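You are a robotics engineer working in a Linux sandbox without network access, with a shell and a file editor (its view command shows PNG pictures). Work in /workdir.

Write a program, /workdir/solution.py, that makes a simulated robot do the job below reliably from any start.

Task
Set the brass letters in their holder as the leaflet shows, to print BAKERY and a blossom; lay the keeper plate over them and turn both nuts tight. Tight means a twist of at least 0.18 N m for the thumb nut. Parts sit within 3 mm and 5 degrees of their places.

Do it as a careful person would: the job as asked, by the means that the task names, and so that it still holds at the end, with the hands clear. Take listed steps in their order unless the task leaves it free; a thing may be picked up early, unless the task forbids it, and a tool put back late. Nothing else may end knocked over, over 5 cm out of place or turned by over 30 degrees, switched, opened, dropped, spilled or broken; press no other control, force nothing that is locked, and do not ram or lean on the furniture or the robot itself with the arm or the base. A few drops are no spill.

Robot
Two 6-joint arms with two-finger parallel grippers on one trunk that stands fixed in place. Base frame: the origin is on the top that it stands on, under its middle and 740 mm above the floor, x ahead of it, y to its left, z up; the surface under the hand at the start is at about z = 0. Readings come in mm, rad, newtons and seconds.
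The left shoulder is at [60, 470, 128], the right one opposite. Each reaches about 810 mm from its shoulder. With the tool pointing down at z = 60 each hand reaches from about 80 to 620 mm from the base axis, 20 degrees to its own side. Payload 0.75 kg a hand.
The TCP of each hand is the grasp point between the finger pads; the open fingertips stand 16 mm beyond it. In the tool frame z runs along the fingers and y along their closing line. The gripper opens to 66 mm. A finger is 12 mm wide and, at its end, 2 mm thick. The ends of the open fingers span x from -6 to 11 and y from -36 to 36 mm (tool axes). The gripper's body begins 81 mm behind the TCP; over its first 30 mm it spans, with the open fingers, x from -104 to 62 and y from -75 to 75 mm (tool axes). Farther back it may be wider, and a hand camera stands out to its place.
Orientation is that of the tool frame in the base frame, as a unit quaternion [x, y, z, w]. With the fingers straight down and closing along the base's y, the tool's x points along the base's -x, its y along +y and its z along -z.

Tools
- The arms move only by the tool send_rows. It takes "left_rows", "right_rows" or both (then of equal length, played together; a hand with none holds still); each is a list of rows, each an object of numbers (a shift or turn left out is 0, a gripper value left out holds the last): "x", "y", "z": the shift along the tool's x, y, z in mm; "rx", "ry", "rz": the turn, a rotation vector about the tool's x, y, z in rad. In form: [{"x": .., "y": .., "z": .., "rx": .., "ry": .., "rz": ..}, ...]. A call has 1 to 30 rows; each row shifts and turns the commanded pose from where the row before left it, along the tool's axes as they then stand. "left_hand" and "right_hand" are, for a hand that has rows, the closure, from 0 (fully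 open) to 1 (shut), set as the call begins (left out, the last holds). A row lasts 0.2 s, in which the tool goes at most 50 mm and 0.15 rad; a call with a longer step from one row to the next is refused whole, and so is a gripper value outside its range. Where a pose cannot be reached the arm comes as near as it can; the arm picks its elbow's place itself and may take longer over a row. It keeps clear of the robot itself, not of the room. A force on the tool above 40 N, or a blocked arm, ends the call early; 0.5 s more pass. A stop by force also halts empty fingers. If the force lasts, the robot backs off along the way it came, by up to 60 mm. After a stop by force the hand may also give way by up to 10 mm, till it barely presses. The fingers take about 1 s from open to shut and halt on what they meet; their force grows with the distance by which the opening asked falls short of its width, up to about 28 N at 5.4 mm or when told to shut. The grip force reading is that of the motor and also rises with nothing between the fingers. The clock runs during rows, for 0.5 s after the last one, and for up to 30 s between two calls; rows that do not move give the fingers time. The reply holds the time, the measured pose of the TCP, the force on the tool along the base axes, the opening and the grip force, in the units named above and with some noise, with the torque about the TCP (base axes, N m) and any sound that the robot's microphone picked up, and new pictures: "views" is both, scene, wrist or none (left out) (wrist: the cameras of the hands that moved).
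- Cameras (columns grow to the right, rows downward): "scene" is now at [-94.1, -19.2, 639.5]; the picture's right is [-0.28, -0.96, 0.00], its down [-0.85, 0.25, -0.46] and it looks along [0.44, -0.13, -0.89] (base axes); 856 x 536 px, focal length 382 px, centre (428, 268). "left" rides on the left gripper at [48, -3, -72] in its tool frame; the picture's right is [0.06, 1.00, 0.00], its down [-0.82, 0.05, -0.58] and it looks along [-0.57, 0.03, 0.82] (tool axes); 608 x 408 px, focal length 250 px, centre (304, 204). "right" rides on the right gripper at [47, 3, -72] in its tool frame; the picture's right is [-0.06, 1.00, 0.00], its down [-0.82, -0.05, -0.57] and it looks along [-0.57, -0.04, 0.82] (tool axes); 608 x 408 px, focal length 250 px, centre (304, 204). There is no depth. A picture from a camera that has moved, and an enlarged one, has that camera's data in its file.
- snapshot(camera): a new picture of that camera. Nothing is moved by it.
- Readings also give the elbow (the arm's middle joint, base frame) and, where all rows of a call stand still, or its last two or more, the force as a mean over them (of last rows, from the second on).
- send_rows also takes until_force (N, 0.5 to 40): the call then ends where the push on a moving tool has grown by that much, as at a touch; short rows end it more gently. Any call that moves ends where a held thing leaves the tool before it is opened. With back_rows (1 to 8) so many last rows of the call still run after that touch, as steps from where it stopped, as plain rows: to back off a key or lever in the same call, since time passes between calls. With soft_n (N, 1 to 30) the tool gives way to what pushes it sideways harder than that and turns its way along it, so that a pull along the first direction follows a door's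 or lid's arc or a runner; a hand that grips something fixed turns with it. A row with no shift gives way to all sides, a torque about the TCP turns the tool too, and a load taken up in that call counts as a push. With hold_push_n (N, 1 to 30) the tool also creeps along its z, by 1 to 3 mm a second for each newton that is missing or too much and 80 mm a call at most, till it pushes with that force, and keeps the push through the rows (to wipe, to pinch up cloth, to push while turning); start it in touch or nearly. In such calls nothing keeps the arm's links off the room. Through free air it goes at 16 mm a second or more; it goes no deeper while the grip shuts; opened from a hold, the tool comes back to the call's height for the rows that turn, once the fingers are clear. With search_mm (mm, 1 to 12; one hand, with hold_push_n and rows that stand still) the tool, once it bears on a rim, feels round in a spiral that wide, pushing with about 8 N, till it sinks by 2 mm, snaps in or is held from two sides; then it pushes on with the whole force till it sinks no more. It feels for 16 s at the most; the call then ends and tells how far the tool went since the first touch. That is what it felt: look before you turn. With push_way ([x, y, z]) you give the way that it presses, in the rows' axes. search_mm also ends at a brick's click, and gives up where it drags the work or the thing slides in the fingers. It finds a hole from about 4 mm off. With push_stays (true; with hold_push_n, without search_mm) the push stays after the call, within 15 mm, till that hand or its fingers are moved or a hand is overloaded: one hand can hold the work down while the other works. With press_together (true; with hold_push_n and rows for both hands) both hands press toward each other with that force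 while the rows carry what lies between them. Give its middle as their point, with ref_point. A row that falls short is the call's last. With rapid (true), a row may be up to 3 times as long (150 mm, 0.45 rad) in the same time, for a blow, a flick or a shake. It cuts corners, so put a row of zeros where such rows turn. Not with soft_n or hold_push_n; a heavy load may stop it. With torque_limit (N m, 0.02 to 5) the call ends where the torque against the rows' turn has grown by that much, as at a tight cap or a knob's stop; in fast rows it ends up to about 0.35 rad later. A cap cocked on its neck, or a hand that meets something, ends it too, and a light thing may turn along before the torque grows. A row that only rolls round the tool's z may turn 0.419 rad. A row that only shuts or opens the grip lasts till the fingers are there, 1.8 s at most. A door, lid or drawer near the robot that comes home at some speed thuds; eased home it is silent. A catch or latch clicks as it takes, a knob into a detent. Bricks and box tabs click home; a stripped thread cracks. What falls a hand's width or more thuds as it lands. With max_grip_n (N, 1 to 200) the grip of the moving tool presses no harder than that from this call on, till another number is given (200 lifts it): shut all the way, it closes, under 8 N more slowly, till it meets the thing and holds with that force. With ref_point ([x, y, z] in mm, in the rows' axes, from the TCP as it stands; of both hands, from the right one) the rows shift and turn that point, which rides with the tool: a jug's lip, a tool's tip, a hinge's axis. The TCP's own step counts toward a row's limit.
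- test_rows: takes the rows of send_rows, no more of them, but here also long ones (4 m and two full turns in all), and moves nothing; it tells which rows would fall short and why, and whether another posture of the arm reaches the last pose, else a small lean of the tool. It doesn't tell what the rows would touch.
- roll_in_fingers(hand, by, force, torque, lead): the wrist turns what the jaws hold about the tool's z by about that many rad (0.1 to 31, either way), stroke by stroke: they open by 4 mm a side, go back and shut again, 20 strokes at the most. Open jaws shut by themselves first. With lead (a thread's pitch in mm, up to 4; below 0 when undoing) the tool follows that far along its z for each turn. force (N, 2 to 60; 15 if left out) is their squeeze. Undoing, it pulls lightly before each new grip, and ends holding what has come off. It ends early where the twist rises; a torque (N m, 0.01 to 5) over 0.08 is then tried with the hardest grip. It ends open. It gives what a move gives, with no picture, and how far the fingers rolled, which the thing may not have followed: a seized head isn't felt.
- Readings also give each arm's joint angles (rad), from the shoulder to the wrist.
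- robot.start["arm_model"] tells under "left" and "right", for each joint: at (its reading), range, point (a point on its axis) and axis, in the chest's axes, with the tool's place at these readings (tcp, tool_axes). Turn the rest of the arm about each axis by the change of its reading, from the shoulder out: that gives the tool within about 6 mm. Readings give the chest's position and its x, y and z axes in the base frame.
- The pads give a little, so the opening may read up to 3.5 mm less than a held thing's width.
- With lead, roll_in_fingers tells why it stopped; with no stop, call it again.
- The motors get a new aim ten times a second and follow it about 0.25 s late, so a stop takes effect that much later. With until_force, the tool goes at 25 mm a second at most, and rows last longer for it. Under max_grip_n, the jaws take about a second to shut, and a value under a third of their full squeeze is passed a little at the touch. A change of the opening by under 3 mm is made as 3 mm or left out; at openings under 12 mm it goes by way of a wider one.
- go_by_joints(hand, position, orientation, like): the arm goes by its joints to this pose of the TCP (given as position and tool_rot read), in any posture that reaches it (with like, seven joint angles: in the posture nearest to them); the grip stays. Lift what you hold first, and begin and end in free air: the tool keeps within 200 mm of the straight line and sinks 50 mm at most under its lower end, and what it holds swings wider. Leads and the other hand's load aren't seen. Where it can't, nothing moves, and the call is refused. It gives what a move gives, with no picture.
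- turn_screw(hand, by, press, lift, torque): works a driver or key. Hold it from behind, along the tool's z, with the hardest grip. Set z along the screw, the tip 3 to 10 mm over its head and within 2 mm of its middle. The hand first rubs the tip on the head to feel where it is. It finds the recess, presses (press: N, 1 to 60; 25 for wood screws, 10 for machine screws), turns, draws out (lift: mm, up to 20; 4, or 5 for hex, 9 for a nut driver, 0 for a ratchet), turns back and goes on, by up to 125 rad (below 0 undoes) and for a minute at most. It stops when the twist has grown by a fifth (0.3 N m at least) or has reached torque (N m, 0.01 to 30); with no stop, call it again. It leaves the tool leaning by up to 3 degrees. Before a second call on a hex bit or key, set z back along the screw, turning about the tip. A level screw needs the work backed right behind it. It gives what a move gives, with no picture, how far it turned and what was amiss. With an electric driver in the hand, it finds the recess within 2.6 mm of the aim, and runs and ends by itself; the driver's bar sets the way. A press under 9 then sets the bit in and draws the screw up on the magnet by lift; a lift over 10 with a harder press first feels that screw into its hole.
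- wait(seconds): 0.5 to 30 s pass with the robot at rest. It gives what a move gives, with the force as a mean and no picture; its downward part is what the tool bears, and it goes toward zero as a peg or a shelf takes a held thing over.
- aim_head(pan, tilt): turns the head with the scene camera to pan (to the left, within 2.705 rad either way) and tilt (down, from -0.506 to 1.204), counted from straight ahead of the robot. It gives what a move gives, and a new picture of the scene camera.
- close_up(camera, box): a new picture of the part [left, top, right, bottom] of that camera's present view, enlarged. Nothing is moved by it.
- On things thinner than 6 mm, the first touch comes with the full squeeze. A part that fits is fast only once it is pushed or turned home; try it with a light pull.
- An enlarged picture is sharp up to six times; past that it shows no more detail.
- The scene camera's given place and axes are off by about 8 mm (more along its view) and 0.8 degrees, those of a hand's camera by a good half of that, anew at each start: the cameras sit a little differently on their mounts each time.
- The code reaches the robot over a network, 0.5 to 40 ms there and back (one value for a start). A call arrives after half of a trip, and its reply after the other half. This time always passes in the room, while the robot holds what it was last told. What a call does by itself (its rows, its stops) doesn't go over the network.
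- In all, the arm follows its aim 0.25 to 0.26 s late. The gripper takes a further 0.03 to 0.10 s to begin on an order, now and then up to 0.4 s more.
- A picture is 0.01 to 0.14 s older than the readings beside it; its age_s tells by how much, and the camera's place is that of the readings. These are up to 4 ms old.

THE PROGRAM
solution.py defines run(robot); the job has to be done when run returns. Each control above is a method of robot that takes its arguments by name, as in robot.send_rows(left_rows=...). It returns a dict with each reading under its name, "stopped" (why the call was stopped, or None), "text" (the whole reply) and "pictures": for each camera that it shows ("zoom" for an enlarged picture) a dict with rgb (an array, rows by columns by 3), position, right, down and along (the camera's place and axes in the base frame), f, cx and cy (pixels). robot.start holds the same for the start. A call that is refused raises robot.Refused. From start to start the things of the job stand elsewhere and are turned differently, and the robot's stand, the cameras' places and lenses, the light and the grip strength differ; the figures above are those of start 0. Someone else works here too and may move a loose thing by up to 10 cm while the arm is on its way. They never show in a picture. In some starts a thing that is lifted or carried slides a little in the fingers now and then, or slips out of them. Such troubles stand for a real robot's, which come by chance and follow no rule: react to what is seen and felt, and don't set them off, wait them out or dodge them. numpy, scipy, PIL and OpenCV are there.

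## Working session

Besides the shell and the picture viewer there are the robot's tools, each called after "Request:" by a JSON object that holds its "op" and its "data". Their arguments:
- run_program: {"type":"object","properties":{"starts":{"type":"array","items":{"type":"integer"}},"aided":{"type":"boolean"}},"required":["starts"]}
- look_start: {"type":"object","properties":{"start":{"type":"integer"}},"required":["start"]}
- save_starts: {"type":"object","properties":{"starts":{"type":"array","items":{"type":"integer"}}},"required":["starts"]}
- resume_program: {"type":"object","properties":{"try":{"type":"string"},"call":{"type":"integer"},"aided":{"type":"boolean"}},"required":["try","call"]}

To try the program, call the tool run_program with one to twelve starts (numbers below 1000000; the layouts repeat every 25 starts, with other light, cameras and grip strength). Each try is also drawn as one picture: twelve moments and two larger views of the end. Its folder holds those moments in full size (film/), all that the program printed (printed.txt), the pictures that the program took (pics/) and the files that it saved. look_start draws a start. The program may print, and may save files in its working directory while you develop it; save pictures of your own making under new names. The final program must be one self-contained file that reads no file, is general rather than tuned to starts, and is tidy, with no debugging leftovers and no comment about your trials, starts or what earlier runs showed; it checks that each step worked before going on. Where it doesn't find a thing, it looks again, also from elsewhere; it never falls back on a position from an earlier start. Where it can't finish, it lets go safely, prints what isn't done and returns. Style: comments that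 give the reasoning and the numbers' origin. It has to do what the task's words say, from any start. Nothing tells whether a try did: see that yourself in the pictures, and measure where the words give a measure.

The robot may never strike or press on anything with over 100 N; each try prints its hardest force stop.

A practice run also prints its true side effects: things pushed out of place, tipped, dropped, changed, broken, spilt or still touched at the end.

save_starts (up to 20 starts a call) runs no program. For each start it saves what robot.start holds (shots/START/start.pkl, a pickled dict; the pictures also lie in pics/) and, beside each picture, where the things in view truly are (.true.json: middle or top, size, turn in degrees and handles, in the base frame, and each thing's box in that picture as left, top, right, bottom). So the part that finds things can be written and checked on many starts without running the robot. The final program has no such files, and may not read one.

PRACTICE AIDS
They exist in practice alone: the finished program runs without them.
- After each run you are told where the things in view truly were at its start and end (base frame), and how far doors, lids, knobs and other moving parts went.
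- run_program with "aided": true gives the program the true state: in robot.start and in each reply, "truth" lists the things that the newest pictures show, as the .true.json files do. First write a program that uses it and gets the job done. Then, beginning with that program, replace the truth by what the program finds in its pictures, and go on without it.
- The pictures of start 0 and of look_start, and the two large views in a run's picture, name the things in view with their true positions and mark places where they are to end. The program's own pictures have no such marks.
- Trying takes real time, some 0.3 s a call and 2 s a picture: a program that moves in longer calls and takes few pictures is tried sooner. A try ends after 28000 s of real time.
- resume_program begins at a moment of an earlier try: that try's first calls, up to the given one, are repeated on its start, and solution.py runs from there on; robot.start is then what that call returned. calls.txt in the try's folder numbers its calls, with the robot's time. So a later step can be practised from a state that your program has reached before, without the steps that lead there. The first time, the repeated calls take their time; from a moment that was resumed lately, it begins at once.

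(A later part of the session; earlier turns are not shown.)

```bash
cd /workdir && cat src/p6_job.py
```

```text
# ---------------------------------------------------------------------------
# The job
# ---------------------------------------------------------------------------

SPARE = 7.0                             # gap at each finger as it comes down or lets go
EMPTY = 7.0                             # an opening under this holds none of the parts
TILTED = [8, 8, 8, 0.05, 0.05, 0.05]    # spread of a fit in a hand's picture
LEAN = 0.75                             # the most: then the gripper's body nearly touches the table
TIGHT = 0.18                            # N m, as the task asks
FIRST_TURN = 1.2                        # a third of it already takes a nut into its thread
PITCH = 1.0                             # of the M6 thread


def grasp(part, spin=0, lean=0.0, middle=None):
    """The tool's pose in a part's axes, spun by some degrees and leaning about the closing line."""
    height = part.tips + 4 * abs(np.sin(lean))
    # A nut that is spun has to lie near the axis that the wrist rolls about.
    middle = middle or (1.5 if part.round and lean == 0 else PAD)
    return shift(z=height) @ turn(z=np.radians(spin)) @ turn(y=lean) @ DOWN @ shift(-middle, 0, -TIP)


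def righting(part, hold):
    """How to put down a part that is held so. A tipped block is turned back as far as the hand can
    lean, if that brings it within 0.4 rad of its next stable attitude, into which it then sinks."""
    angle = min(part.tipped, LEAN + np.arctan2(-hold[0, 2], -hold[2, 2]))
    useful = part.tipped and abs(hold[1, 1]) > 0.99 and angle > part.tipped - 0.4
    return part.resting(turn(y=-angle)) if useful else None


def span(part, hold):
    """The part's width between the fingers."""
    if part is KEEPER and abs(hold[1, 3]) > RAIL / 2:
        return PLATE[1] - WINDOW[1]
    return 2 * (part.grip[1] if part.round else np.abs(hold[:2, 1]) @ part.grip)


def room_for(arm, T, opening, boxes):
    """The room (mm) that arm and hand have to spare at the tool pose T; below 0 there is none."""
    reach = min(leeway(arm.side, T), leeway(arm.side, raised(T, CRUISE - T[2, 3])))
    if reach < 0:
        return reach - 100
    tips = [f[:4] + (f[4:8] - f[:4]) * s for f in fingers(opening) for s in (0, 0.3, 0.6, 1)]
    body, tips = carry(T, GRIPPER), carry(T, np.concatenate(tips))
    return min(reach, body[:, 2].min() - 4, room(np.r_[body, tips], boxes)) if tips[:, 2].min() > 0 else -100


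def room_to_take(arm, part, T, hold, boxes):
    return room_for(arm, T @ hold, span(part, hold) + 2 * SPARE, boxes)


class Job:
    def __init__(self, robot):
        self.link = Link(robot)
        self.left, self.right = Arm(self.link, "left"), Arm(self.link, "right")
        self.scene = Scene(self.link)
        self.tight = set()
        self.misses = collections.Counter()  # ways of taking a thing that were tried in vain
        self.variant = 0                # 1 or 2 after a failed step: then the hand looks from elsewhere

    # ----- getting about

    def travel(self, arm, goal):
        leaflet = shift(400) @ ACROSS if self.scene.leaflet is None else self.scene.leaflet
        arm.fly(arm.route(goal, leaflet))
        arm.leads = []

    def park(self, arm, inward=0):
        """Out to the side, where the hand hides nothing from the head camera."""
        y = SHOULDERS[arm.side][1]
        goal = shift(270, y - np.sign(y) * inward, 220) @ turn(z=np.pi) @ DOWN
        if apart(arm.tool, goal) > 20:
            self.travel(arm, goal)

    def prepare(self, arm):
        """Calibrate the hand's camera; if the fingers don't show well, over another background."""
        for inward in (0, 60, 120, 180):
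            if not arm.calibrated:
                self.park(arm, inward)
                arm.calibrate()
        self.park(arm)
        if not arm.calibrated:
            raise Trouble(f"the {arm.side} camera doesn't make out its fingers")

    # ----- taking and putting down

    def sight(self, arm, part, T, first):
        """The part's pose near T, as the hand's camera sees it."""
        view = arm.look(carry(T, (0, 0, part.top)), 1.0 if part is KEEPER else 2.5)
        lean = tilt(T)                  # of a keeper that fell
        if first and (part.round or part.tipped):
            # There is no glyph to search for, and polished faces may show light or dark.
            guesses = [T @ shift(x, y) for x in range(-16, 17, 4) for y in range(-16, 17, 4)]
            T = best_fit(view, part.edges, guesses, part.spread, 2, arm.hidden(view))[0]
        elif first:
            T = search(view, part.mark, T, 18, 1.5, fan(9, 1.5))[0]
        T, quality = fit(view, part.edges, T, part.spread, 1.5, arm.hidden(view))
        if quality < 0.5 or abs(tilt(T) - lean) > 0.15:
            raise Trouble(f"the {part.name} is not where it was")
        return T if lean > 0.01 else arm.level(T)

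    def reach(self, arm, part, T, hold):
        """Bring the open fingers down beside the part; returns its pose as the hand sees it."""
        above = part.top + 5 - carry(hold, (0, 0, TIP))[2]
        lookout = T @ raised(hold, above + 20 + 10 * self.variant)
        self.travel(arm, raised(lookout, 5))
        arm.set_opening(span(part, hold) + 2 * SPARE)
        arm.settle(lookout)
        surveyed, T = T, self.sight(arm, part, T, True)
        arm.error = (T - surveyed)[:3, 3]
        # Two pictures have to agree, or someone is just moving it.
        for _ in range(6):
            arm.settle(T @ raised(hold, above))
            before, T = T, self.sight(arm, part, T, False)
            if apart(before, T) < 2.5 and apart(inv(T) @ arm.tool, hold) < 1.5:
                break
        else:
            raise Trouble(f"the hand doesn't come to rest over the {part.name}")
        arm.move([T @ hold], 8)
        short = (arm.tool - T @ hold)[2, 3]
        if 1.5 < short < 5:             # so little is the joints' friction
            arm.command([raised(arm.aim, -short)], 4)
        if (arm.tool - T @ hold)[2, 3] > 3:
            raise Trouble(f"the fingers didn't get down beside the {part.name}")
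        return T

    def pick(self, arm, part, T, hold):
        T = self.reach(arm, part, T, hold)
        arm.set_opening(0)
        # A block that is taken askew either stays so or turns square to the pads.
        skew = 0 if part.round else (heading(hold @ DOWN) + np.pi / 4) % (np.pi / 2) - np.pi / 4
        miss, skew = min((abs(span(part, turn(z=-a) @ hold) - 1.2 - arm.opening), a) for a in (0, skew))
        # The pads give, so the opening reads up to 3.5 mm short. A tipped block is held by foot or body.
        if miss > (9 if part.tipped else 3.3):
            raise Trouble(f"the fingers missed the {part.name}")
        T = T @ turn(z=skew)
        arm.load, arm.grip, arm.source = part, inv(arm.tool) @ T, shift(*-arm.error) @ T
        arm.grip[1, 3] = inv(hold)[1, 3]  # the fingers centre it
        arm.rise(55)
        self.check_grip(arm)

    def check_grip(self, arm, view=None, down=False):
        """Measure anew how the load sits in the fingers: it may have slid."""
        part = arm.load
        if arm.opening < EMPTY:
            arm.load = None
            raise Trouble(f"the {part.name} slipped out of the fingers")
        if part is KEEPER:
            view = arm.look(carry(arm.tool, (-40, 0, TIP)), 2.0)  # only its far end tells its place lengthwise
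        view = view or arm.look(carry(arm.tool, (4, 0, 10)), 2.5)
        # Of a block in the holder only the top shows, and it can only have been pushed up.
        edges, spread = (part.mark, [0.05, 0.3, 4, 1e-4, 1e-4, 0.01]) if down else (part.edges, part.spread)
        before, hidden = arm.held, arm.hidden(view, False)
        T, quality = fit(view, edges, before, spread, 1.5, hidden)
        if quality < 0.6 and not down:
            slid = [before @ shift(x, 0, z) @ turn(y=a) for x in (-4, 0, 4) for z in (0, -4) for a in fan(8, 8)]
            T, quality = best_fit(view, edges, slid, spread, 1.5, hidden)
        if quality < 0.45:
            raise Trouble(f"the {part.name} sits badly in the fingers")
        arm.grip = inv(arm.tool) @ T

    def let_go(self, arm):
        arm.set_opening(arm.opening + 2 * SPARE)
        arm.load = None
        arm.rise(45)

    def put_down(self, arm, T):
        goal = shift(*arm.error) @ T @ inv(arm.grip)
        self.travel(arm, raised(goal, 40))
        arm.settle(raised(goal, 14))
        # The table's height is known only to some millimetres: go down till the hand stays behind.
        for depth in range(-8, 15, 3):
            arm.move([raised(goal, -depth)], 8)
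            if arm.tool[2, 3] > goal[2, 3] - depth + 3:
                break
        self.let_go(arm)

    def free_spot(self, arm, part, hold, boxes):
        """A clear place where this hand can put the part and the right hand can take it well."""
        if part is KEEPER:
            spots = [self.scene.rest @ turn(z=a) for a in (0, np.pi)]
            return next((S for S in spots if arm.reaches(S @ hold, self.scene.leaflet, 6)), None)
        attitude = righting(part, hold)
        then = grasp(part, lean=LEAN if part.tipped and attitude is None else 0)
        attitude = np.eye(4) if attitude is None else attitude

        def spare(S):
            mine = room_to_take(arm, part, S @ attitude, hold, boxes)
            return mine if mine < 0 else min(mine, room_to_take(self.right, part, S, then, boxes))

        spots = [shift(x, y) for x in range(60, 380, 15) for y in range(-375, 120, 15)]
        spots = [S @ turn(z=k * np.pi / 2) for S in spots for k in range(-1, 3)
                 if apart(S, shift(*SHOULDERS[arm.side])) < 700 and room(carry(S, oval(20, 20, 5)), boxes) > 3]
        spots.sort(key=lambda S: apart(S, shift(200, -100)) / 100 - min(spare(S), 25))
        return next((S @ attitude for S in spots[:12]
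                     if spare(S) > 2 and arm.reaches(S @ attitude @ hold, self.scene.leaflet, 6)
                     and self.right.reaches(S @ then, self.scene.leaflet, 6)), None)

    def ways(self, thing, boxes):
        """The ways of taking a thing that leave room, the plainest first."""
        part, found = thing.part, []
        # Leaning, the hand gets in beside a shoulder or the mast.
        leans = np.arange(-3, 4) * LEAN / 3
        for arm, spin, lean, at in itertools.product((self.right, self.left), part.spins, leans, part.handles):
            T = thing.T @ turn(z=np.radians(spin - spin % part.period))
            hold = nudge(at) @ grasp(part, spin % part.period, lean)
            spare = room_to_take(arm, part, T, hold, boxes)
            if spare > -1.5:            # as a last resort, the margins are nearly used up
                # Only the upright right hand, square to the thing, can go on to set it.
                direct = arm is self.right and not any((lean, spin % part.period, *at[:2], at[3], part.tipped))
                skew = abs((spin % part.period + 45) % 90 - 45)
                key = (arm.side, spin, lean, at, *np.round(thing.blob[:2, 3] / 20))
                cost = 15 * (not direct) + 12 * abs(lean) + skew / 2 + 10 * self.misses[key] - min(spare, 6)
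                cost += norm(np.multiply(at[:4], (0.1, 0.3, 1, 40))) + 40 * (righting(part, hold) is None) + 40 * (spare < 0)
                found.append((cost + abs(wrap(heading(T @ hold @ DOWN) + np.pi / 2)) / 2, key, arm, T, hold, direct))
        return [way[1:] for way in sorted(found, key=lambda way: way[0])]

    def fetch(self, thing):
        """Get the thing into the right hand; False if it first had to be put within its reach."""
        part, boxes = thing.part, self.scene.obstacles(thing)
        self.scene.loose = [other for other in self.scene.loose if other is not thing]
        for play, (key, arm, T, hold, direct) in itertools.product((7, 2), self.ways(thing, boxes)[:50]):
            if not arm.reaches(T @ hold, self.scene.leaflet, play):
                continue
            spot = None if direct else self.free_spot(arm, part, hold, boxes)
            if direct or spot is not None:
                self.misses[key] += 1
                self.pick(arm, part, T, hold)
                self.misses.clear()
                if not direct:
                    self.put_down(arm, spot)
                return direct
        raise Trouble(f"no hand can get at the {part.name}")

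    # ----- blocks and keeper

    def sight_holder(self, arm, view, holder, first):
        """The holder's pose from its own edges and the glyphs that are set."""
        seated, hidden = self.scene.seated, arm.hidden(view)
        glyphs = [placed(T, part.mark) for part, T in seated]
        if first and seated:
            holder = search(view, np.concatenate(glyphs), holder, 18, 1.5, fan(6, 1))[0]
        elif first:
            holder = search(view, HOLDER.mark[HOLDER.mark[:, 0, 0] > 40], holder, 18, 0.8, fan(6, 1))[0]
            holder = fit(view, HOLDER.mark, holder, TILTED, 2.5, hidden)[0]
        edges = placed(self.scene.cover, KEEPER.edges) if self.scene.covered else HOLDER.edges
        edges = edges[view.shows(carry(holder, edges[:, 0]))]
        behind = view.cover([carry(holder @ T, solid) for part, T in seated for solid in part.solids])
        edges = edges[behind[tuple(view.project(carry(holder, edges[:, 0]))[:, ::-1].astype(int).T)] == 0]
        # The arm's tilt error hardly changes over a short way, and one picture tells it only to a degree.
        spread, slack = (TILTED, 2) if first else ([3, 3, 3, 0.003, 0.003, 0.02], 1.2)
        holder, quality = fit(view, np.concatenate([edges, *glyphs]), holder, spread, slack, hidden)
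        if quality < 0.4:
            raise Trouble("the hand's camera doesn't make out the holder")
        return arm.level(holder, heading(self.scene.holder))

    def observe(self, arm, holder, first=False, down=False):
        """Load and holder from one picture, so that the arm's errors drop out."""
        view = arm.look(carry(arm.tool, (14, 0, 20)), 1.0 if first else 2.0)
        self.check_grip(arm, None if first else view, down)
        return self.sight_holder(arm, view, holder, first)

    def approach(self, arm, place):
        """Carry the load to this place in the holder's axes; returns the holder as the hand sees it."""
        goal = raised(self.scene.holder @ place @ inv(arm.grip), 6 * self.variant)
        self.travel(arm, raised(goal, 10))
        arm.settle(goal)
        return self.observe(arm, self.scene.holder, True)

    def align(self, arm, holder, place, tolerance):
        """Correct until all corners of the load are within the tolerance (along, across) of this place."""
        corners = arm.load.body
        for _ in range(8):
            arm.settle(holder @ place @ inv(arm.grip))
            holder = self.observe(arm, holder)
            if (np.abs(carry(inv(holder @ place) @ arm.held, corners) - corners)[:, :2] < tolerance).all():
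                break
        return holder

    def set_block(self, thing):
        if not self.fetch(thing):
            return
        arm, place = self.right, slot(self.scene.seated, thing.part)

        def tool_at(x, z):
            return holder @ place @ shift(x, 0, z) @ inv(arm.grip)

        # An empty holder is known by its end, which shows only from further along.
        holder = self.approach(arm, place @ shift(0 if self.scene.seated else 40, 0, RELIEF + 14))
        for _ in range(4):
            # The whole row has 1.5 mm of play. So each block comes down beside its neighbour and, once
            # its foot is in, pushes the row together: the soft joints turn 4 mm too far into some 5 N.
            # The last has to lean on its neighbour before it meets the rim.
            holder = self.align(arm, holder, place @ shift(-2.5, 0, RELIEF + 4), (1.5, 0.8))
            entry = [(2.5, DEPTH + 4), (3, DEPTH)] if thing.part is LINE[-1] else [(-1, DEPTH + 1), (0, 3)]
            arm.move([tool_at(*at) for at in [(-2.5, RELIEF - 3), *entry, (4, 2.5), (3, 0), (2, -2)]], 4)
            holder = self.observe(arm, holder, down=True)
            if (inv(holder @ place) @ arm.held)[2, 3] < DEPTH / 2.5:
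                return self.let_go(arm)
            # Up and away from the neighbour, so as not to drag it along.
            arm.move([tool_at(-5, 6), tool_at(-5, RELIEF + 14)], 10)
        raise Trouble(f"the {thing.part.name} doesn't go home")

    def sink_keeper(self, arm, holder, goal):
        """Lower the keeper over the blocks; True if both its ends got past their faces."""
        def ends():
            return carry(inv(self.observe(arm, holder)) @ arm.held, [(WINDOW[0], 0, 0), (-WINDOW[0], 0, 0)])[:, 2]

        # In short stages: pressed onto the blocks with 10 N it would twist out of the fingers.
        for z in (10, 7, 4):
            arm.move([raised(goal, z)], 4)
            if arm.tool[2, 3] > goal[2, 3] + z + 2.5 and arm.lift < -6:
                break
        right, left = ends()
        if abs(right - left) > 4:
            # One end hangs on its block. The other is on its stud, which limits a push lengthwise.
            push = shift(*holder[:3, 0] * 12 * np.sign(right - left))
            arm.move([raised(goal, 4), push @ raised(goal, 4), raised(goal, 4)], 4)
            right, left = ends()
        return max(right, left) < FACE - DEPTH - 3.5

    def examine_keeper(self, T):
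        """The pose of a keeper that fell or was moved. It may lean on something, which shows only from close by."""
        boxes = self.scene.obstacles()
        planes = [self.scene.seen_at(T, z) @ turn(x=a) @ turn(y=b)
                  for z in (6, 18, 30) for a in fan(40, 10) for b in fan(6, 6)]
        # From over one end, it shows whole between the open fingers.
        for arm, y, x, spin in itertools.product((self.right, self.left), (0, -40, 40), (85, 50), (0, np.pi)):
            lookout = shift(*T[:2, 3], CRUISE + 10 * self.variant) @ turn(z=heading(T) + spin) @ shift(x, y) @ DOWN
            if room_for(arm, lookout, OPEN, boxes) > 0 and arm.reaches(lookout, self.scene.leaflet, 4):
                self.travel(arm, lookout)
                arm.set_opening(OPEN)
                view = arm.look(T[:3, 3], 1.0)
                guesses = [search(view, KEEPER.mark, plane, (25, 40), 0.6, fan(6, 2))[0] for plane in planes]
                found, quality = best_fit(view, KEEPER_ENDS, guesses, [8, 8, 8, 0.1, 0.1, 0.1], 3, arm.hidden(view))
                self.park(arm)
                if quality > 0.74:
                    return found
        raise Trouble("no hand's camera makes out how the keeper lies")

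    def lay_keeper(self):
        arm, scene = self.right, self.scene
        if norm(carry(scene.keeper, KEEPER.body) - carry(scene.rest, KEEPER.body), axis=1).max() > 5:
            scene.place_keeper(self.examine_keeper(scene.keeper))
        if not self.fetch(Thing(KEEPER, scene.keeper, scene.keeper)):
            return
        # Its holes clear the studs by 1 mm and its window the row by 1.2 mm: aim between the two. Seen at
        # a slant, its rounded edges put it 1.2 mm too far off. The wrist rolls 0.007 rad on as it sinks.
        middle = shift(-1.2, np.mean([T[1, 3] for _, T in self.scene.seated]) / 2) @ turn(z=-0.007)
        holder = self.approach(arm, raised(middle, RELIEF - DEPTH + 13))
        for aside in (0, 0, -1.2, 1.2, -0.6, 0.6):
            place = shift(aside) @ middle
            holder = self.align(arm, holder, raised(place, RELIEF - DEPTH + 3), (0.7, 0.9))
            goal = holder @ place @ inv(arm.grip)
            if self.sink_keeper(arm, holder, goal):
                arm.move([raised(goal, 2)], 4)
                return self.let_go(arm)
            arm.draw_up(18)
        raise Trouble("the keeper doesn't go home")

    # ----- the nuts

    def sweep(self, arm, x):
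        """The headings, first and last, between which the hand can turn a nut on this stud."""
        stud = shift(*carry(self.scene.holder, (x, 0, THICK)))
        outward = np.arctan2(*(stud[:2, 3] - SHOULDERS[arm.side][:2])[::-1])
        tall = [box for box in self.scene.obstacles() if box[1][2] > 50]
        runs = itertools.groupby(outward - np.arange(0.4, 5.9, 0.1),
                                 lambda a: room_for(arm, stud @ turn(z=a) @ grasp(NUT), OPEN, tall) > 0)
        headings = max((list(run) for free, run in runs if free), key=len, default=[])
        if len(headings) < 20:
            raise Trouble("the hand has no room to turn the nut")
        return headings[3 * self.variant], headings[-1]

    def sight_stud(self, arm, holder, x):
        """The place of a stud's tip in the holder's axes, as this hand sees both."""
        view = arm.look(carry(holder, (x, 0, STUD_TOP)), 4)
        guesses = [holder @ shift(x + a, b) for a in np.arange(-4.5, 5, 1.5) for b in (-1.5, 0, 1.5)]
        T, quality = best_fit(view, STUD_TIP, guesses, LEVEL, 0.5)
        if quality < 0.58:
            raise Trouble("the stud's tip is not in sight")
        return shift(*carry(inv(holder) @ T, (0, 0, STUD_TOP)))

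    def catches(self, arm, tip):
        """Lower the nut on the stud's tip and turn it a little; True if it then stands a light pull."""
        # It sinks by 1.1 mm to the thread; the rest of the way presses it there with some 6 N.
        arm.move([tip @ shift(z=-2.7) @ inv(arm.grip)], 3)
        axis = shift(*arm.held[:3, 3])
        arm.load = None                 # from now on it must not be carried off: the holder would come along
        arm.command([axis @ turn(z=-a) @ inv(axis) @ arm.aim for a in np.arange(0.1, FIRST_TURN, 0.1)], 3)
        down, level = arm.aim, arm.tool[2, 3]
        # The first 8 mm or so of a lift only take up the joints' friction, which reads as 3 to 5 N.
        # The holder would come up from about 12 N on.
        for lift in range(4, 30, 2):
            arm.command([raised(down, lift)], 4)
            if arm.lift > 8:
                break
            if arm.tool[2, 3] > level + 5:
                arm.load = NUT
                arm.rise(20)
                return False
        arm.command([raised(down, 2)], 6)
        return True

    def start_nut(self, thing, x):
        """Set a nut on its stud and give it a first turn, so that it stays there."""
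        if not self.fetch(thing):
            return
        arm = self.right
        first, last = self.sweep(arm, x)
        facing = turn(z=np.clip(-np.pi / 2 - 0.3 * self.variant, last + FIRST_TURN, first) - heading(self.scene.holder))
        # First from where the glyphs show; then from beside the stud, which the nut would hide.
        holder = self.approach(arm, shift(x - np.sign(x) * 30, 0, STUD_TOP + 18) @ facing)
        arm.settle(holder @ shift(x, 0, STUD_TOP + 10) @ facing @ shift(-17) @ inv(arm.grip))
        holder = self.observe(arm, holder)
        tip = self.sight_stud(arm, holder, x) @ facing
        # The chamfer takes the nut from 1.2 mm off; if it didn't, try round about.
        for aside in ((0.4, 0), (0.4, 0), (1.6, 0), (-0.8, 0), (0.4, 1.2), (0.4, -1.2)):
            holder = self.align(arm, holder, tip @ shift(*aside, 3), (0.5, 0.5))
            if self.catches(arm, holder @ tip @ shift(*aside)):
                return self.let_go(arm)
            if tilt(DOWN @ arm.grip) > 0.1:
                raise Trouble("the nut has tilted in the fingers")
        raise Trouble("the nut doesn't catch its thread")

    def grip_nut(self, arm):
        arm.set_opening(0)
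        if not 2 * NUT_RADIUS - 4 < arm.opening < 2 * NUT_RADIUS + 2:
            raise Trouble("the fingers missed the nut")

    def run_down(self, arm, T, sweep):
        """Spin the nut at T down to the keeper, in strokes of this angle; returns where it then is."""
        hold = grasp(SET_NUT)
        T = self.reach(arm, SET_NUT, T, hold)
        start = arm.wrist
        for _ in range(int(9 * 2 * np.pi / sweep) + 2):  # 7 mm of thread, and some to spare
            self.grip_nut(arm)
            seated = arm.roll(sweep - (arm.wrist - start), 0.2, TIGHT * 0.8)
            sunk = PITCH * (arm.wrist - start) / (2 * np.pi)
            if seated:
                self.let_go(arm)
                return raised(T, -sunk)
            self.tight.clear()          # the keeper may settle, so the other nut is tried again
            arm.set_opening(2 * NUT_RADIUS + 2 * SPARE)
            arm.roll(start - arm.wrist, 0.4)
            arm.command([raised(arm.aim, -sunk)], 5)
            # Fingertips that sank onto the keeper would rub there and feign a tight nut.
            T = self.sight(arm, SET_NUT, raised(T, -sunk), False)
            if apart(arm.tool, T @ hold) > 3 or not -2.5 < (arm.tool - T @ hold)[2, 3] < 1.5:
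                arm.move([raised(arm.tool, 30)], 15)
                T = self.reach(arm, SET_NUT, T, hold)
        raise Trouble("the nut doesn't come down")

    def tighten(self, x):
        arm = self.right
        first, last = self.sweep(arm, x)
        T = self.run_down(arm, shift(*self.scene.nuts[x][:3, 3]) @ turn(z=first), first - last)
        # The last twist: slowly, and on the middle of the pads, where they slip only at some 0.35 N m.
        # The stop on torque leaves the joints' friction out. A weak grip gets a smaller margin.
        for margin in (1.6, 1.4, 1.25, 1.1):
            T = self.reach(arm, SET_NUT, T, grasp(SET_NUT, middle=PAD))
            self.grip_nut(arm)
            tight = arm.roll(0.6, 0.02, margin * TIGHT, PAD)
            self.let_go(arm)
            if tight:
                return self.tight.add(x)
        raise Trouble("the nut doesn't get tight")

    # ----- the whole

    def undone(self):
        scene = self.scene
        steps = [f"set the {part.name}" for part in LINE[len(scene.seated):]]
        steps += [] if scene.covered else ["lay the keeper on"]
        for x, side in ((STUD, "right"), (-STUD, "left")):
            # A nut that is down shows 5 mm over the holder, one that is just started 12 mm.
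            down = x in scene.nuts and scene.nuts[x][2, 3] < HOLDER_TOP + 9
            steps += [] if down and x in self.tight else [f"tighten the {side} nut"]
        return steps

    def step(self):
        """Do the first thing that the survey shows to be undone."""
        scene = self.scene
        x = STUD if "tighten the right nut" in self.undone() else -STUD
        if len(scene.seated) < len(LINE):
            self.set_block(scene.find(LINE[len(scene.seated)]))
        elif not scene.covered:
            self.lay_keeper()
        elif x in scene.nuts:
            self.tighten(x)
        else:
            self.start_nut(scene.find(NUT), x)

    def withdraw(self, arm):
        """Put down what the hand still holds, and park it."""
        if arm.load is not None and arm.opening > EMPTY:
            arm.rise(np.clip(CRUISE - arm.tool[2, 3], 0, 35))
            spot = self.free_spot(arm, arm.load, inv(arm.grip), self.scene.obstacles())
            self.put_down(arm, arm.source if spot is None else spot)
        elif arm.shut:
            self.let_go(arm)
        self.park(arm)

    def abandon(self, arm):
        """The last resort: lower the load where it is, till it touches, and let go."""
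        if arm.load is not None:
            with contextlib.suppress(Trouble):
                arm.command([raised(arm.aim, -arm.held[2, 3] - 10)], 8, until_force=10)
        self.let_go(arm)

    def run(self):
        setbacks = Trouble, self.link.robot.Refused
        rounds = collections.Counter()  # by the steps that are left
        while max(rounds.values(), default=0) < 12:
            try:
                for arm in (self.left, self.right):
                    self.withdraw(arm)
                    self.prepare(arm)
                self.scene.survey()
                if not self.undone():
                    return print("Done.")
                self.step()
                self.variant = 0
            except setbacks as trouble:
                print(f"Trying again: {trouble}.")
                self.variant = (self.variant + 1) % 3
            rounds[tuple(self.undone())] += 1
        for arm in (self.left, self.right):
            try:
                self.withdraw(arm)
            except setbacks:
                with contextlib.suppress(*setbacks):
                    self.abandon(arm)
        print("Not done: " + ", ".join(self.undone()))


def run(robot):
    Job(robot).run()
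```

```bash
cd /workdir && cat src/p0_head.py src/p1_geom.py src/p2_vision.py src/p3_parts.py
```

```text
"""Set BAKERY and a blossom in the type holder, lay the keeper on, tighten both nuts.

Between steps both hands are parked and the head camera surveys the table. The
next step is chosen from what it sees, so a part that was moved or lost is simply
fetched again. The arms' readings are millimetres and degrees off, so all fine
work is aimed with the hand's camera, which sees fingers, load and goal at once.
"""
import collections
import contextlib
import itertools

import cv2
import numpy as np
from scipy.spatial.transform import Rotation

# ---------------------------------------------------------------------------
# Poses: 4 x 4 matrices, lengths in mm, angles in rad
# ---------------------------------------------------------------------------

inv, norm = np.linalg.inv, np.linalg.norm
UP = np.array([0.0, 0.0, 1.0])


def pose(p=(0, 0, 0), R=np.eye(3)):
    T = np.eye(4)
    T[:3, :3], T[:3, 3] = R, p
    return T


def shift(x=0.0, y=0.0, z=0.0):
    return pose((x, y, z))


def turn(x=0.0, y=0.0, z=0.0):
    """The pure turn with this rotation vector."""
    return pose(R=cv2.Rodrigues(np.array([x, y, z], float))[0])


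def raised(T, by):
    return shift(z=by) @ T


def nudge(step):
    return shift(*step[:3]) @ turn(*step[3:])


def rotvec(T):
    return Rotation.from_matrix(np.array(T[:3, :3])).as_rotvec()


def carry(T, points):
    return np.asarray(points, float) @ T[:3, :3].T + T[:3, 3]


def heading(T):
    """The turn about the vertical, read off the y axis, which a lean leaves level."""
    return np.arctan2(-T[0, 1], T[1, 1])


def tilt(T):
    return np.arccos(np.clip(T[2, 2], -1, 1))


def wrap(angle):
    return (angle + np.pi) % (2 * np.pi) - np.pi


def blend(A, B, s):
    """The pose at the fraction s of the way from A to B."""
    T = A @ turn(*rotvec(inv(A) @ B) * s)
    T[:3, 3] += (B - A)[:3, 3] * s
    return T


def apart(A, B):
    """The level distance between two poses."""
    return norm((A - B)[:2, 3])


def oblong(a, b, z=0.0):
    """Corners of a rectangle with these half sides, clockwise from above."""
    return np.array([(-a, -b, z), (-a, b, z), (a, b, z), (a, -b, z)], float)


def oval(a, b, z=0.0, n=16):
    t = -np.arange(n) * 2 * np.pi / n
    return np.stack([a * np.cos(t), b * np.sin(t), np.full(n, z)], 1)


# ---------------------------------------------------------------------------
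# Seeing: outlines of known size are searched for and then fitted to edges
# ---------------------------------------------------------------------------

# Kinds of edge: weights on the slope of log(red, green, blue) that give a
# positive sum on the way out of the outline. Logs make it blind to exposure.
BRIGHT = (-0.2, -0.35, -0.45)   # polished glyph, or paper, on a darker ground
DARK = (0.2, 0.6, 0.2)          # black part on a lighter ground
BLUE_BLACK = (0.1, 0.9, -0.6)   # the keeper, told from its own shadow by colour
GREY_ON_WOOD = (0.8, 0.0, -0.8)  # by colour alone, so shadows don't count
GREY_ON_TABLE = (-0.8, 0.9, -0.3)
ANY = (0.0, 0.0, 0.0)           # facets that may be lighter or darker


class View:
    """A picture with its camera's pose T (x right, y down, z along)."""

    def __init__(self, picture, T=None):
        self.rgb = np.asarray(picture["rgb"])
        self.height, self.width = self.rgb.shape[:2]
        u, _, vt = np.linalg.svd(np.array([picture[k] for k in ("right", "down", "along")], float).T)
        self.T = pose(picture["position"], u @ vt) if T is None else T
        self.f = float(picture["f"])
        self.centre = np.array([picture["cx"], picture["cy"]], float) - 0.5
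        self.log = np.log(self.rgb.astype(np.float32) + 8)
        soft = cv2.GaussianBlur(self.rgb.astype(np.float32) + 8, (0, 0), 1.0)
        self.light = soft.mean(2)
        # Scaled so that a sharp edge reads about as its step in log brightness.
        self.slopes = [cv2.Sobel(soft, -1, *way) / soft * (2.5 / 8) for way in ((1, 0), (0, 1))]

    def project(self, points):
        q = (np.asarray(points, float) - self.T[:3, 3]) @ self.T[:3, :3]
        return self.centre + self.f * q[..., :2] / np.maximum(q[..., 2:], 1.0)

    def at_height(self, pixel, z):
        """Where a pixel's ray meets the level z."""
        ray = self.T[:3, :3] @ np.r_[(np.asarray(pixel) - self.centre) / self.f, 1]
        return self.T[:3, 3] + ray * (z - self.T[2, 3]) / ray[2]

    def shows(self, points, border=3):
        uv = self.project(points)
        return ((uv > border) & (uv < np.array([self.width, self.height]) - 1 - border)).all(-1)

    def flat(self, image, T, half, scale):
        """The image as seen square onto T's x-y plane, at scale px per mm; 0 outside."""
        x, y = (np.arange(-round(h * scale), round(h * scale) + 1) / scale for h in half)
        grid = np.stack([*np.meshgrid(x, y), np.zeros((len(y), len(x)))], -1)
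        uv = self.project(carry(T, grid)).astype(np.float32)
        return cv2.remap(image, uv[..., 0], uv[..., 1], cv2.INTER_LINEAR)

    def cover(self, bodies):
        """Mask of the pixels behind these convex bodies, with a small rim."""
        mask = np.zeros((self.height, self.width), np.uint8)
        for body in bodies:
            hull = cv2.convexHull(np.clip(self.project(body), -2e4, 2e4).astype(np.int32))
            cv2.fillConvexPoly(mask, hull, 1)
        return cv2.dilate(mask, np.ones((7, 7)))


def edge(corners, kind, step, facing=UP, closed=True):
    """Samples of a clockwise outline, one row each: place, direction, kind and
    the normal of the face that has to look at the camera for it to show."""
    corners = np.asarray(corners, float)
    rows = []
    for a, b in zip(corners, np.roll(corners, -1, 0) if closed else corners[1:]):
        n = max(1, round(norm(b - a) / step))
        rows += [[a + (b - a) * (k + 0.5) / n, (b - a) / norm(b - a), kind, facing] for k in range(n)]
    return np.array(rows, float)


def placed(T, edges):
    out = edges @ T[:3, :3].T
    out[:, 0] += T[:3, 3]
    out[:, 2] = edges[:, 2]
    return out


def search(view, mark, T, reach, scale, angles):
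    """Slide and turn a level outline of one kind within reach of the pose T.
    Returns the best pose and its mean agreement with the picture (1 at most)."""
    size = norm(mark[:, 0, :2], axis=1).max() + 2 / scale
    half = np.ceil((np.broadcast_to(reach, 2) + size) * scale) / scale
    plane = T @ shift(z=mark[0, 0, 2])
    image = view.log @ mark[0, 2].astype(np.float32)
    image = cv2.pyrDown(view.flat(image, plane, half, 2 * scale))
    slope = np.dstack([cv2.Sobel(image, -1, 1, 0), cv2.Sobel(image, -1, 0, 1)]) / 8
    # Every clear edge counts alike; soft shading (under 0.06 a pixel) hardly counts.
    slope /= np.sqrt((slope ** 2).sum(2, keepdims=True) + 0.06 ** 2)
    slope *= cv2.erode(view.flat(np.ones(view.rgb.shape[:2], np.uint8), plane, half, scale), np.ones((5, 5)))[..., None]
    r = int(size * scale)
    found = []
    for angle in angles:
        spin = turn(z=angle)
        cells = np.round(carry(spin, mark[:, 0])[:, :2] * scale).astype(int) + r
        template = np.zeros((2 * r + 1, 2 * r + 1, 2), np.float32)
        np.add.at(template, (cells[:, 1], cells[:, 0]), carry(spin, np.cross(UP, mark[:, 1]))[:, :2])
        _, score, _, at = cv2.minMaxLoc(cv2.matchTemplate(slope, template, cv2.TM_CCORR))
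        found.append((T @ shift(*((np.array(at) + r) / scale - half)) @ spin, score / len(mark)))
    return best(found)


def crossings(view, edges, T, reach, hidden):
    """For the samples that are in sight: the picture's edges along their normals."""
    E = placed(T, edges)
    ray = E[:, 0] - view.T[:3, 3]
    uv = view.project(E[:, 0])
    way = view.project(E[:, 0] + 0.05 * E[:, 1]) - uv
    normal = np.stack([way[:, 1], -way[:, 0]], 1) / (norm(way, axis=1)[:, None] + 1e-9)
    seen = view.shows(E[:, 0]) & (norm(way, axis=1) * norm(ray, axis=1) > 0.012 * view.f)
    seen &= (E[:, 3] * ray).sum(1) <= -0.12 * norm(ray, axis=1) * norm(E[:, 3], axis=1)
    if hidden is not None:
        seen[seen] = hidden[tuple(uv[seen, ::-1].astype(int).T)] == 0
    if seen.sum() < 12:
        return None
    uv, normal, kind = uv[seen], normal[seen], edges[seen, 2][:, None]
    steps = np.arange(-reach, reach + 0.1, 0.5)
    probe = (uv[:, None] + steps[:, None] * normal[:, None]).astype(np.float32)
    gx, gy, light = (cv2.remap(g, probe[..., 0], probe[..., 1], cv2.INTER_CUBIC) for g in (*view.slopes, view.light))
    nx, ny = normal.T[..., None, None]
    across, along = (np.where(kind.any(2), (g * kind).sum(2), np.sqrt((g ** 2).mean(2)))
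                     for g in (gx * nx + gy * ny, gy * nx - gx * ny))
    # The place comes from the plain slope: that of the log would make bright things too large.
    a, b, c = ((across * light)[:, k:k + len(steps) - 2] for k in range(3))
    across, along = across[:, 1:-1], along[:, 1:-1]
    peak = (b > a) & (b >= c) & (across > 0.02)
    at = steps[1:-1] + peak * 0.25 * (a - c) / np.minimum(a - 2 * b + c, -1e-9)
    strength = peak * across ** 2 / (across ** 2 + 0.1 ** 2 + 4 * along ** 2)
    return edges[seen, 0], uv, normal, at, strength


def fit(view, edges, T, spread, slack, hidden=None, prior=None):
    """Refine the pose T, which may be off by slack mm. spread: how far the truth
    may lie from the prior pose, for three shifts and three turns in its own axes.
    Returns the pose and the share of the samples in sight that lie on an edge."""
    prior = T if prior is None else prior
    stiffness = np.diag(1 / np.array(spread, float) ** 2)
    sigma = max(1.0, slack * view.f / np.median(norm(carry(T, edges[:, 0]) - view.T[:3, 3], axis=1)))
    while True:
        found = crossings(view, edges, T, np.ceil(2.5 * sigma + 1), hidden)
        if found is None:
            return T, 0.0
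        points, uv, normal, at, strength = found
        J = np.stack([((view.project(carry(T @ nudge(1e-4 * e), points)) - uv) * normal).sum(1) * 1e4
                      for e in np.eye(6)], 1)
        off = inv(prior) @ T
        pull = stiffness @ np.r_[off[:3, 3], rotvec(off)]
        step = np.zeros(6)
        for _ in range(4):
            likely = strength * np.exp(-0.5 * ((at - (J @ step)[:, None]) / sigma) ** 2)
            pick = np.arange(len(at)), likely.argmax(1)
            JW = J.T * likely[pick] / (2 * sigma) ** 2
            step = np.linalg.solve(JW @ J + stiffness, JW @ at[pick] - pull)
        T = T @ nudge(step)
        if sigma <= 0.7:
            hits = (strength * (np.abs(at - (J @ step)[:, None]) < 1.3)).max(1) > 0.25
            return T, float(hits.mean())
        sigma = max(0.7, sigma * 0.65)


def best(found):
    """Of some (pose, score, ...), the one that scores highest."""
    return max(found, key=lambda one: one[1])


def best_fit(view, edges, guesses, *arguments, **options):
    return best(fit(view, edges, T, *arguments, **options) for T in guesses)
# ---------------------------------------------------------------------------
# The parts, measured from enlarged pictures. Origins: middle of the underside;
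# of the holder, the middle of its top. A set block has the holder's axes.
# ---------------------------------------------------------------------------

# Block width, and the glyph's outlines as seen from above (x right, y up).
GLYPHS = {
    "B": (18.0, "-6.76,-5.78 -7.3,-4.61 -7.5,-3.33 -7.4,-2.01 -6.76,-0.78 -6.03,-0.2 -5.14,0.2 -3.58,0.59 "
          "-5.29,1.76 -6.12,3.04 -6.27,4.31 -6.17,5.24 -5.63,6.42 -4.61,7.2 -2.84,7.74 0,7.84 "
          "7.45,7.84 7.45,6.86 5.49,6.47 5.49,-6.47 7.45,-6.86 7.45,-7.84 -1.76,-7.84 -3.87,-7.5 "
          "-5.59,-6.81 ; -2.5,-6.03 -1.37,-6.42 1.67,-6.42 1.67,-0.24 -1.47,-0.24 -2.94,-1.03 "
          "-3.48,-2.5 -3.43,-4.07 -3.14,-5.19 ; -1.47,1.62 -0.49,1.27 1.67,1.27 1.67,6.42 "
          "-0.78,6.42 -1.57,6.03 -2.06,5.39 -2.3,3.92 -2.01,2.21"),
    "A": (19.85, "-8.38,-7.84 -8.38,-6.86 -7.2,-6.52 -1.71,7.84 1.71,7.84 7.2,-6.52 8.38,-6.86 8.38,-7.84 "
          "3.58,-7.84 3.58,-6.86 5.54,-6.52 4.12,-2.65 -1.67,-2.65 -3.14,-6.52 -1.42,-6.86 "
          "-1.42,-7.84 ; -1.23,-1.27 3.63,-1.27 1.18,5.34"),
    "K": (21.2, "-9.02,-7.84 -9.02,-6.86 -7.5,-6.47 -0.73,2.11 -5.83,6.47 -7.74,6.86 -7.74,7.84 "
          "-2.25,7.84 -2.25,6.86 -3.53,6.52 3.28,0.49 3.28,6.47 1.27,6.86 1.27,7.84 9.02,7.84 "
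          "9.02,6.86 7.06,6.47 7.06,-6.47 9.02,-6.86 9.02,-7.84 1.08,-7.84 1.08,-6.86 3.28,-6.47 "
          "3.28,-1.52 2.01,-0.39 -3.77,-7.84"),
    "E": (17.45, "-7.06,-7.84 -7.2,-3.23 -5.93,-3.23 -5.24,-6.22 1.42,-6.37 1.42,-0.59 -2.5,-0.59 "
          "-2.89,-2.35 -4.12,-2.35 -4.12,2.65 -2.89,2.65 -2.5,0.93 1.42,0.93 1.42,6.42 -4.56,6.32 "
          "-5,3.72 -6.17,3.72 -6.17,7.84 7.2,7.84 7.2,6.86 5.24,6.47 5.24,-6.47 7.2,-6.86 7.2,-7.84"),
    "R": (20.1, "8.38,-7.84 0.73,-7.84 0.73,-6.86 2.74,-6.47 2.74,-1.27 0.93,-1.27 -3.43,-7.84 "
          "-8.57,-7.84 -8.57,-6.86 -6.86,-6.47 -2.84,-0.98 -4.8,0.2 -5.63,1.76 -5.83,2.99 "
          "-5.78,4.46 -5.39,5.54 -4.66,6.42 -3.23,7.25 -0.78,7.84 8.57,7.84 8.57,6.86 6.62,6.47 "
          "6.62,-6.47 8.38,-6.86 ; -0.88,0.49 0.29,0.2 2.74,0.2 2.74,6.42 0.59,6.42 -0.39,6.27 "
          "-1.32,5.83 -1.76,5.24 -2.01,4.41 -2.06,2.69 -1.71,1.32"),
    "Y": (19.7, "-4.56,-7.84 -4.56,-6.86 -2.06,-6.47 -2.06,-1.76 -6.57,6.52 -8.33,6.86 -8.33,7.84 "
          "-2.79,7.84 -2.79,6.86 -4.66,6.52 -1.27,0.29 2.16,6.52 0.15,6.86 0.15,7.84 8.33,7.84 "
          "8.33,6.86 6.52,6.52 1.81,-1.76 1.81,-6.47 4.31,-6.86 4.31,-7.84"),
    "P": (16.7, "-1.62,-7.84 -1.62,-6.86 0.98,-6.47 0.98,-1.81 -2.89,-1.62 -4.46,-1.13 -5.59,-0.34 "
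          "-6.37,0.73 -6.81,2.3 -6.81,4.02 -6.32,5.68 -5,6.96 -2.84,7.69 -0.69,7.84 6.81,7.84 "
          "6.81,6.86 4.8,6.47 4.8,-6.47 6.62,-6.86 6.62,-7.84 ; 0.98,-0.34 0.98,6.42 -0.54,6.42 "
          "-1.67,6.08 -2.35,5.54 -2.74,4.66 -2.89,2.55 -2.6,1.03 -1.91,0.2 -1.08,-0.2"),
    "F": (16.4, "-1.86,-7.84 -1.86,-6.86 0.88,-6.47 0.88,-0.98 -3.04,-0.98 -3.43,-2.74 -4.66,-2.74 "
          "-4.66,2.25 -3.43,2.25 -3.04,0.54 0.88,0.54 0.88,6.42 -5.05,6.32 -5.49,3.72 -6.66,3.72 "
          "-6.66,7.84 6.66,7.84 6.66,6.86 4.7,6.47 4.7,-6.47 6.66,-6.86 6.66,-7.84"),
}
FOOT, BODY = 14.0, 10.6                 # half lengths of a block's foot and body
FOOT_TOP, FACE, RELIEF = 7.2, 21.0, 23.0  # heights of foot, body and glyph
HOLDER_TOP = 21.0                       # above the table
POCKET, DEPTH = (68.95, 14.55), 7.3      # half sides, inside a chamfer of 1 mm
STUD, STUD_TOP = 102.65, 13.1            # the M6 studs stand at x = +-STUD
PLATE, WINDOW, THICK = (117.6, 24.0), (70.0, 11.8), 5.0  # the keeper
RAIL = (PLATE[1] + WINDOW[1]) / 2       # the middle of the strips beside its window
REST_TOP = 14.0                         # the keeper waits on a wooden rest
NUT_RADIUS, NUT_TOP = 13.05, 10.5


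class Part:
    """half: half sides; grip: half widths along x and y where fingers take it; tips: how
    low their tips go; mark: the outline to search for; edges: all that is fitted."""

    def __init__(self, name, half, top, grip, tips, mark, more=()):
        self.name, self.half, self.top, self.grip, self.tips, self.mark = name, half, top, grip, tips, mark
        self.edges = np.concatenate([mark, *more])
        self.body = np.r_[oblong(*half), oblong(*half, top)]
        self.round, self.period = False, 360  # it is the same after a turn by so many degrees
        self.spins, self.handles = range(0, 360, 15), [(0,) * 6]  # how and where it may be taken
        self.spread = [6, 6, 6, 0.05, 0.05, 0.05]  # of a fit in a hand's picture
        self.solids = [self.body]       # convex pieces that hide what lies behind
        self.tipped, self.lying = 0, []  # see make_lying()

    def resting(self, T):
        """The turn T, shifted so that the part touches the table over the origin."""
        corners = carry(T, np.concatenate(self.solids))
        return shift(*-corners.mean(0)[:2], -corners[:, 2].min()) @ T


def make_lying(block, edges, spin, angle, next_angle):
    """The block as it lies when spun and then tipped about y, with its glyph toward +x.
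    A turn back by part.tipped brings it to its next stable attitude, at next_angle."""
    T = block.resting(turn(y=angle) @ turn(z=spin))
    solids = [carry(T, solid) for solid in block.solids]
    *half, top = np.abs(np.concatenate(solids)).max(0)
    part = Part(block.name, half, top, half, 5.0, placed(T, edges))
    part.solids, part.tipped = solids, angle - next_angle
    return part


def make_block(name, width, loops):
    w = width / 2
    more = [edge(oblong(w, BODY, FACE), ANY, 0.7), edge(oblong(w, FOOT), ANY, 0.7, -UP)]
    for s in (1, -1):
        end, ledge = (0, s, 0), (0, s, 0.3)
        lines = [([(-w, s * y, z), (w, s * y, z)], facing) for y, z, facing in
                 ((FOOT, 0, end), (FOOT, FOOT_TOP, ledge), (BODY, FOOT_TOP, end), (BODY, FACE, end))]
        lines += [([(s * w, -y, z), (s * w, y, z)], (s, 0, 0)) for y, z in ((FOOT, 0), (BODY, FACE))]
        for x in (w, -w):
            a, b, c, d = ((x, s * y, z) for y, z in ((FOOT, 0), (FOOT, FOOT_TOP), (BODY, FOOT_TOP), (BODY, FACE)))
            lines += [([a, b, c, d], (x, 0, 0)), ([a, b], end), ([c, d], end)]
        more += [edge(line, ANY, 0.7, facing, closed=False) for line, facing in lines]
    mark = np.concatenate([edge(loop, BRIGHT, 0.5) for loop in loops])
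    # The fingertips stay 3 mm over its foot, so that they clear the holder.
    part = Part(name, (w, FOOT), RELIEF, (w, BODY), FOOT_TOP + 3.3, mark, more)
    tiers = (w, FOOT, 0, FOOT_TOP), (w, BODY, FOOT_TOP, FACE), (w - 1.5, 8, FACE, RELIEF)
    part.solids = [np.r_[oblong(x, y, low), oblong(x, y, high)] for x, y, low, high in tiers]
    # Dropped, it may land on a side, on an end (drooping, as the foot is longer) or on its glyph.
    side = np.pi / 2
    end = side + np.arctan2(FOOT - BODY, FACE - FOOT_TOP)
    part.lying = [make_lying(part, np.concatenate(more)[::2], *how)
                  for how in ((0, side, 0), (side, end, 0), (side, np.pi, end))]
    return part


def make_holder():
    a, b = POCKET
    more = [edge(oblong(a + 1, b + 1), ANY, 1.0)]
    for z, rise in ((-1, 0.5), (-DEPTH, 0)):
        corners = oblong(a, b, z)
        for k, inward in enumerate(((1, 0), (0, -1), (-1, 0), (0, 1))):
            more.append(edge(corners[[k, (k + 1) % 4]], ANY, 1.0, (*inward, rise), closed=False))
    more += [edge(oval(2.05, 2.05, STUD_TOP) + (x, 0, 0), ANY, 0.5) for x in (STUD, -STUD)]
    # Its room is that of the wooden jig round it.
    return Part("holder", (140, 38), 0, None, None, edge(oblong(PLATE[0], 26.2), GREY_ON_WOOD, 1.5), more)


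def make_keeper():
    mark = np.r_[edge(oblong(*PLATE, THICK), BLUE_BLACK, 1.5), edge(oblong(*WINDOW, THICK)[::-1], BLUE_BLACK, 1.5)]
    part = Part("keeper", PLATE, THICK, PLATE, -2.0, mark)
    # Its walls are black too: where one faces the camera, the outline is that wall's lower edge.
    upper, lower = mark.copy(), placed(shift(z=-THICK), mark)
    wall = np.cross(UP, mark[:, 1])
    upper[:, 3], lower[:, 3] = 0.15 * UP - wall, 0.15 * UP + wall
    holes = [edge(oval(4.05, 4.05, THICK) + (x, 0, 0), ANY, 0.7) for x in (STUD, -STUD)]
    part.edges = np.concatenate([upper, lower, *holes])
    part.spread[3] = 1e-4               # so narrow that its roll hardly shows
    # If it lies close beside something, it is taken off its middle, or by one rail through the window;
    # on the table with higher fingertips; if it leans, with a hand that leans less.
    part.period, part.spins = 180, (0, 180)
    part.handles = list(itertools.product((0, -25, 25, -50, 50), (0, -RAIL, RAIL), (0, 3), (0, -0.2, 0.2), [0], [0]))
    rail, end = oblong(PLATE[0], (PLATE[1] - WINDOW[1]) / 2), oblong((PLATE[0] - WINDOW[0]) / 2, PLATE[1])
    part.solids = [np.r_[piece, piece + (0, 0, THICK)] + s * (np.array([*PLATE, 0]) - piece.max(0))
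                   for piece in (rail, end) for s in (1, -1)]
    return part


def make_nut(kind):
    mark = np.r_[edge(oval(NUT_RADIUS, NUT_RADIUS, NUT_TOP, 24), kind, 1.1),
                 edge(oval(3.3, 3.3, NUT_TOP)[::-1], kind, 0.6)]
    part = Part("nut", (13, 13), NUT_TOP, (13, 13), 3.5, mark)
    part.edges[:, 2] = ANY              # its polished top may mirror the black hand
    part.round, part.period, part.solids = True, 15, [np.r_[oval(13, 13), oval(13, 13, NUT_TOP)]]
    part.spread = [6, 6, 6, 0.02, 0.02, 1e-4]
    return part


BLOCKS = {name: make_block(name, width, [[[*map(float, p.split(",")), RELIEF] for p in loop.split()]
                                         for loop in text.split(";")])
          for name, (width, text) in GLYPHS.items()}
BLOCKS["blossom"] = make_block("blossom", 20.2, [oval(1.69, 1.69, RELIEF)] + [
    carry(turn(z=k * np.pi / 3) @ shift(5.47), oval(3.04, 2.04, RELIEF)) for k in range(6)])
BLOCKS["blossom"].period = 180
HOLDER, KEEPER = make_holder(), make_keeper()
KEEPER_OUTLINE = KEEPER.edges.copy()    # for the head camera, which sees it flat black
KEEPER.edges[:, 2] = ANY                # seen from a hand, at a slant, it may mirror something bright
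# Its long edges fit the holder's as well; this outline gives the short ones more weight.
KEEPER_ENDS = KEEPER.edges[(np.abs(KEEPER.edges[:, 1, 0]) < 0.99) | (np.arange(len(KEEPER.edges)) % 4 == 0)]
NUT, SET_NUT = make_nut(GREY_ON_TABLE), make_nut(BRIGHT)  # on the table, and on the black keeper
STUD_TIP = np.r_[edge(oval(2.05, 2.05, STUD_TOP), ANY, 0.3), edge(oval(3, 3, STUD_TOP - 0.95), ANY, 0.3)]

# The leaflet sets the type mirrored: seen from the robot the glyphs stand
# upright and run from B on the right (the holder's +x) to the blossom on the left.
LINE = [BLOCKS[name] for name in ("B", "A", "K", "E", "R", "Y", "blossom")]
```

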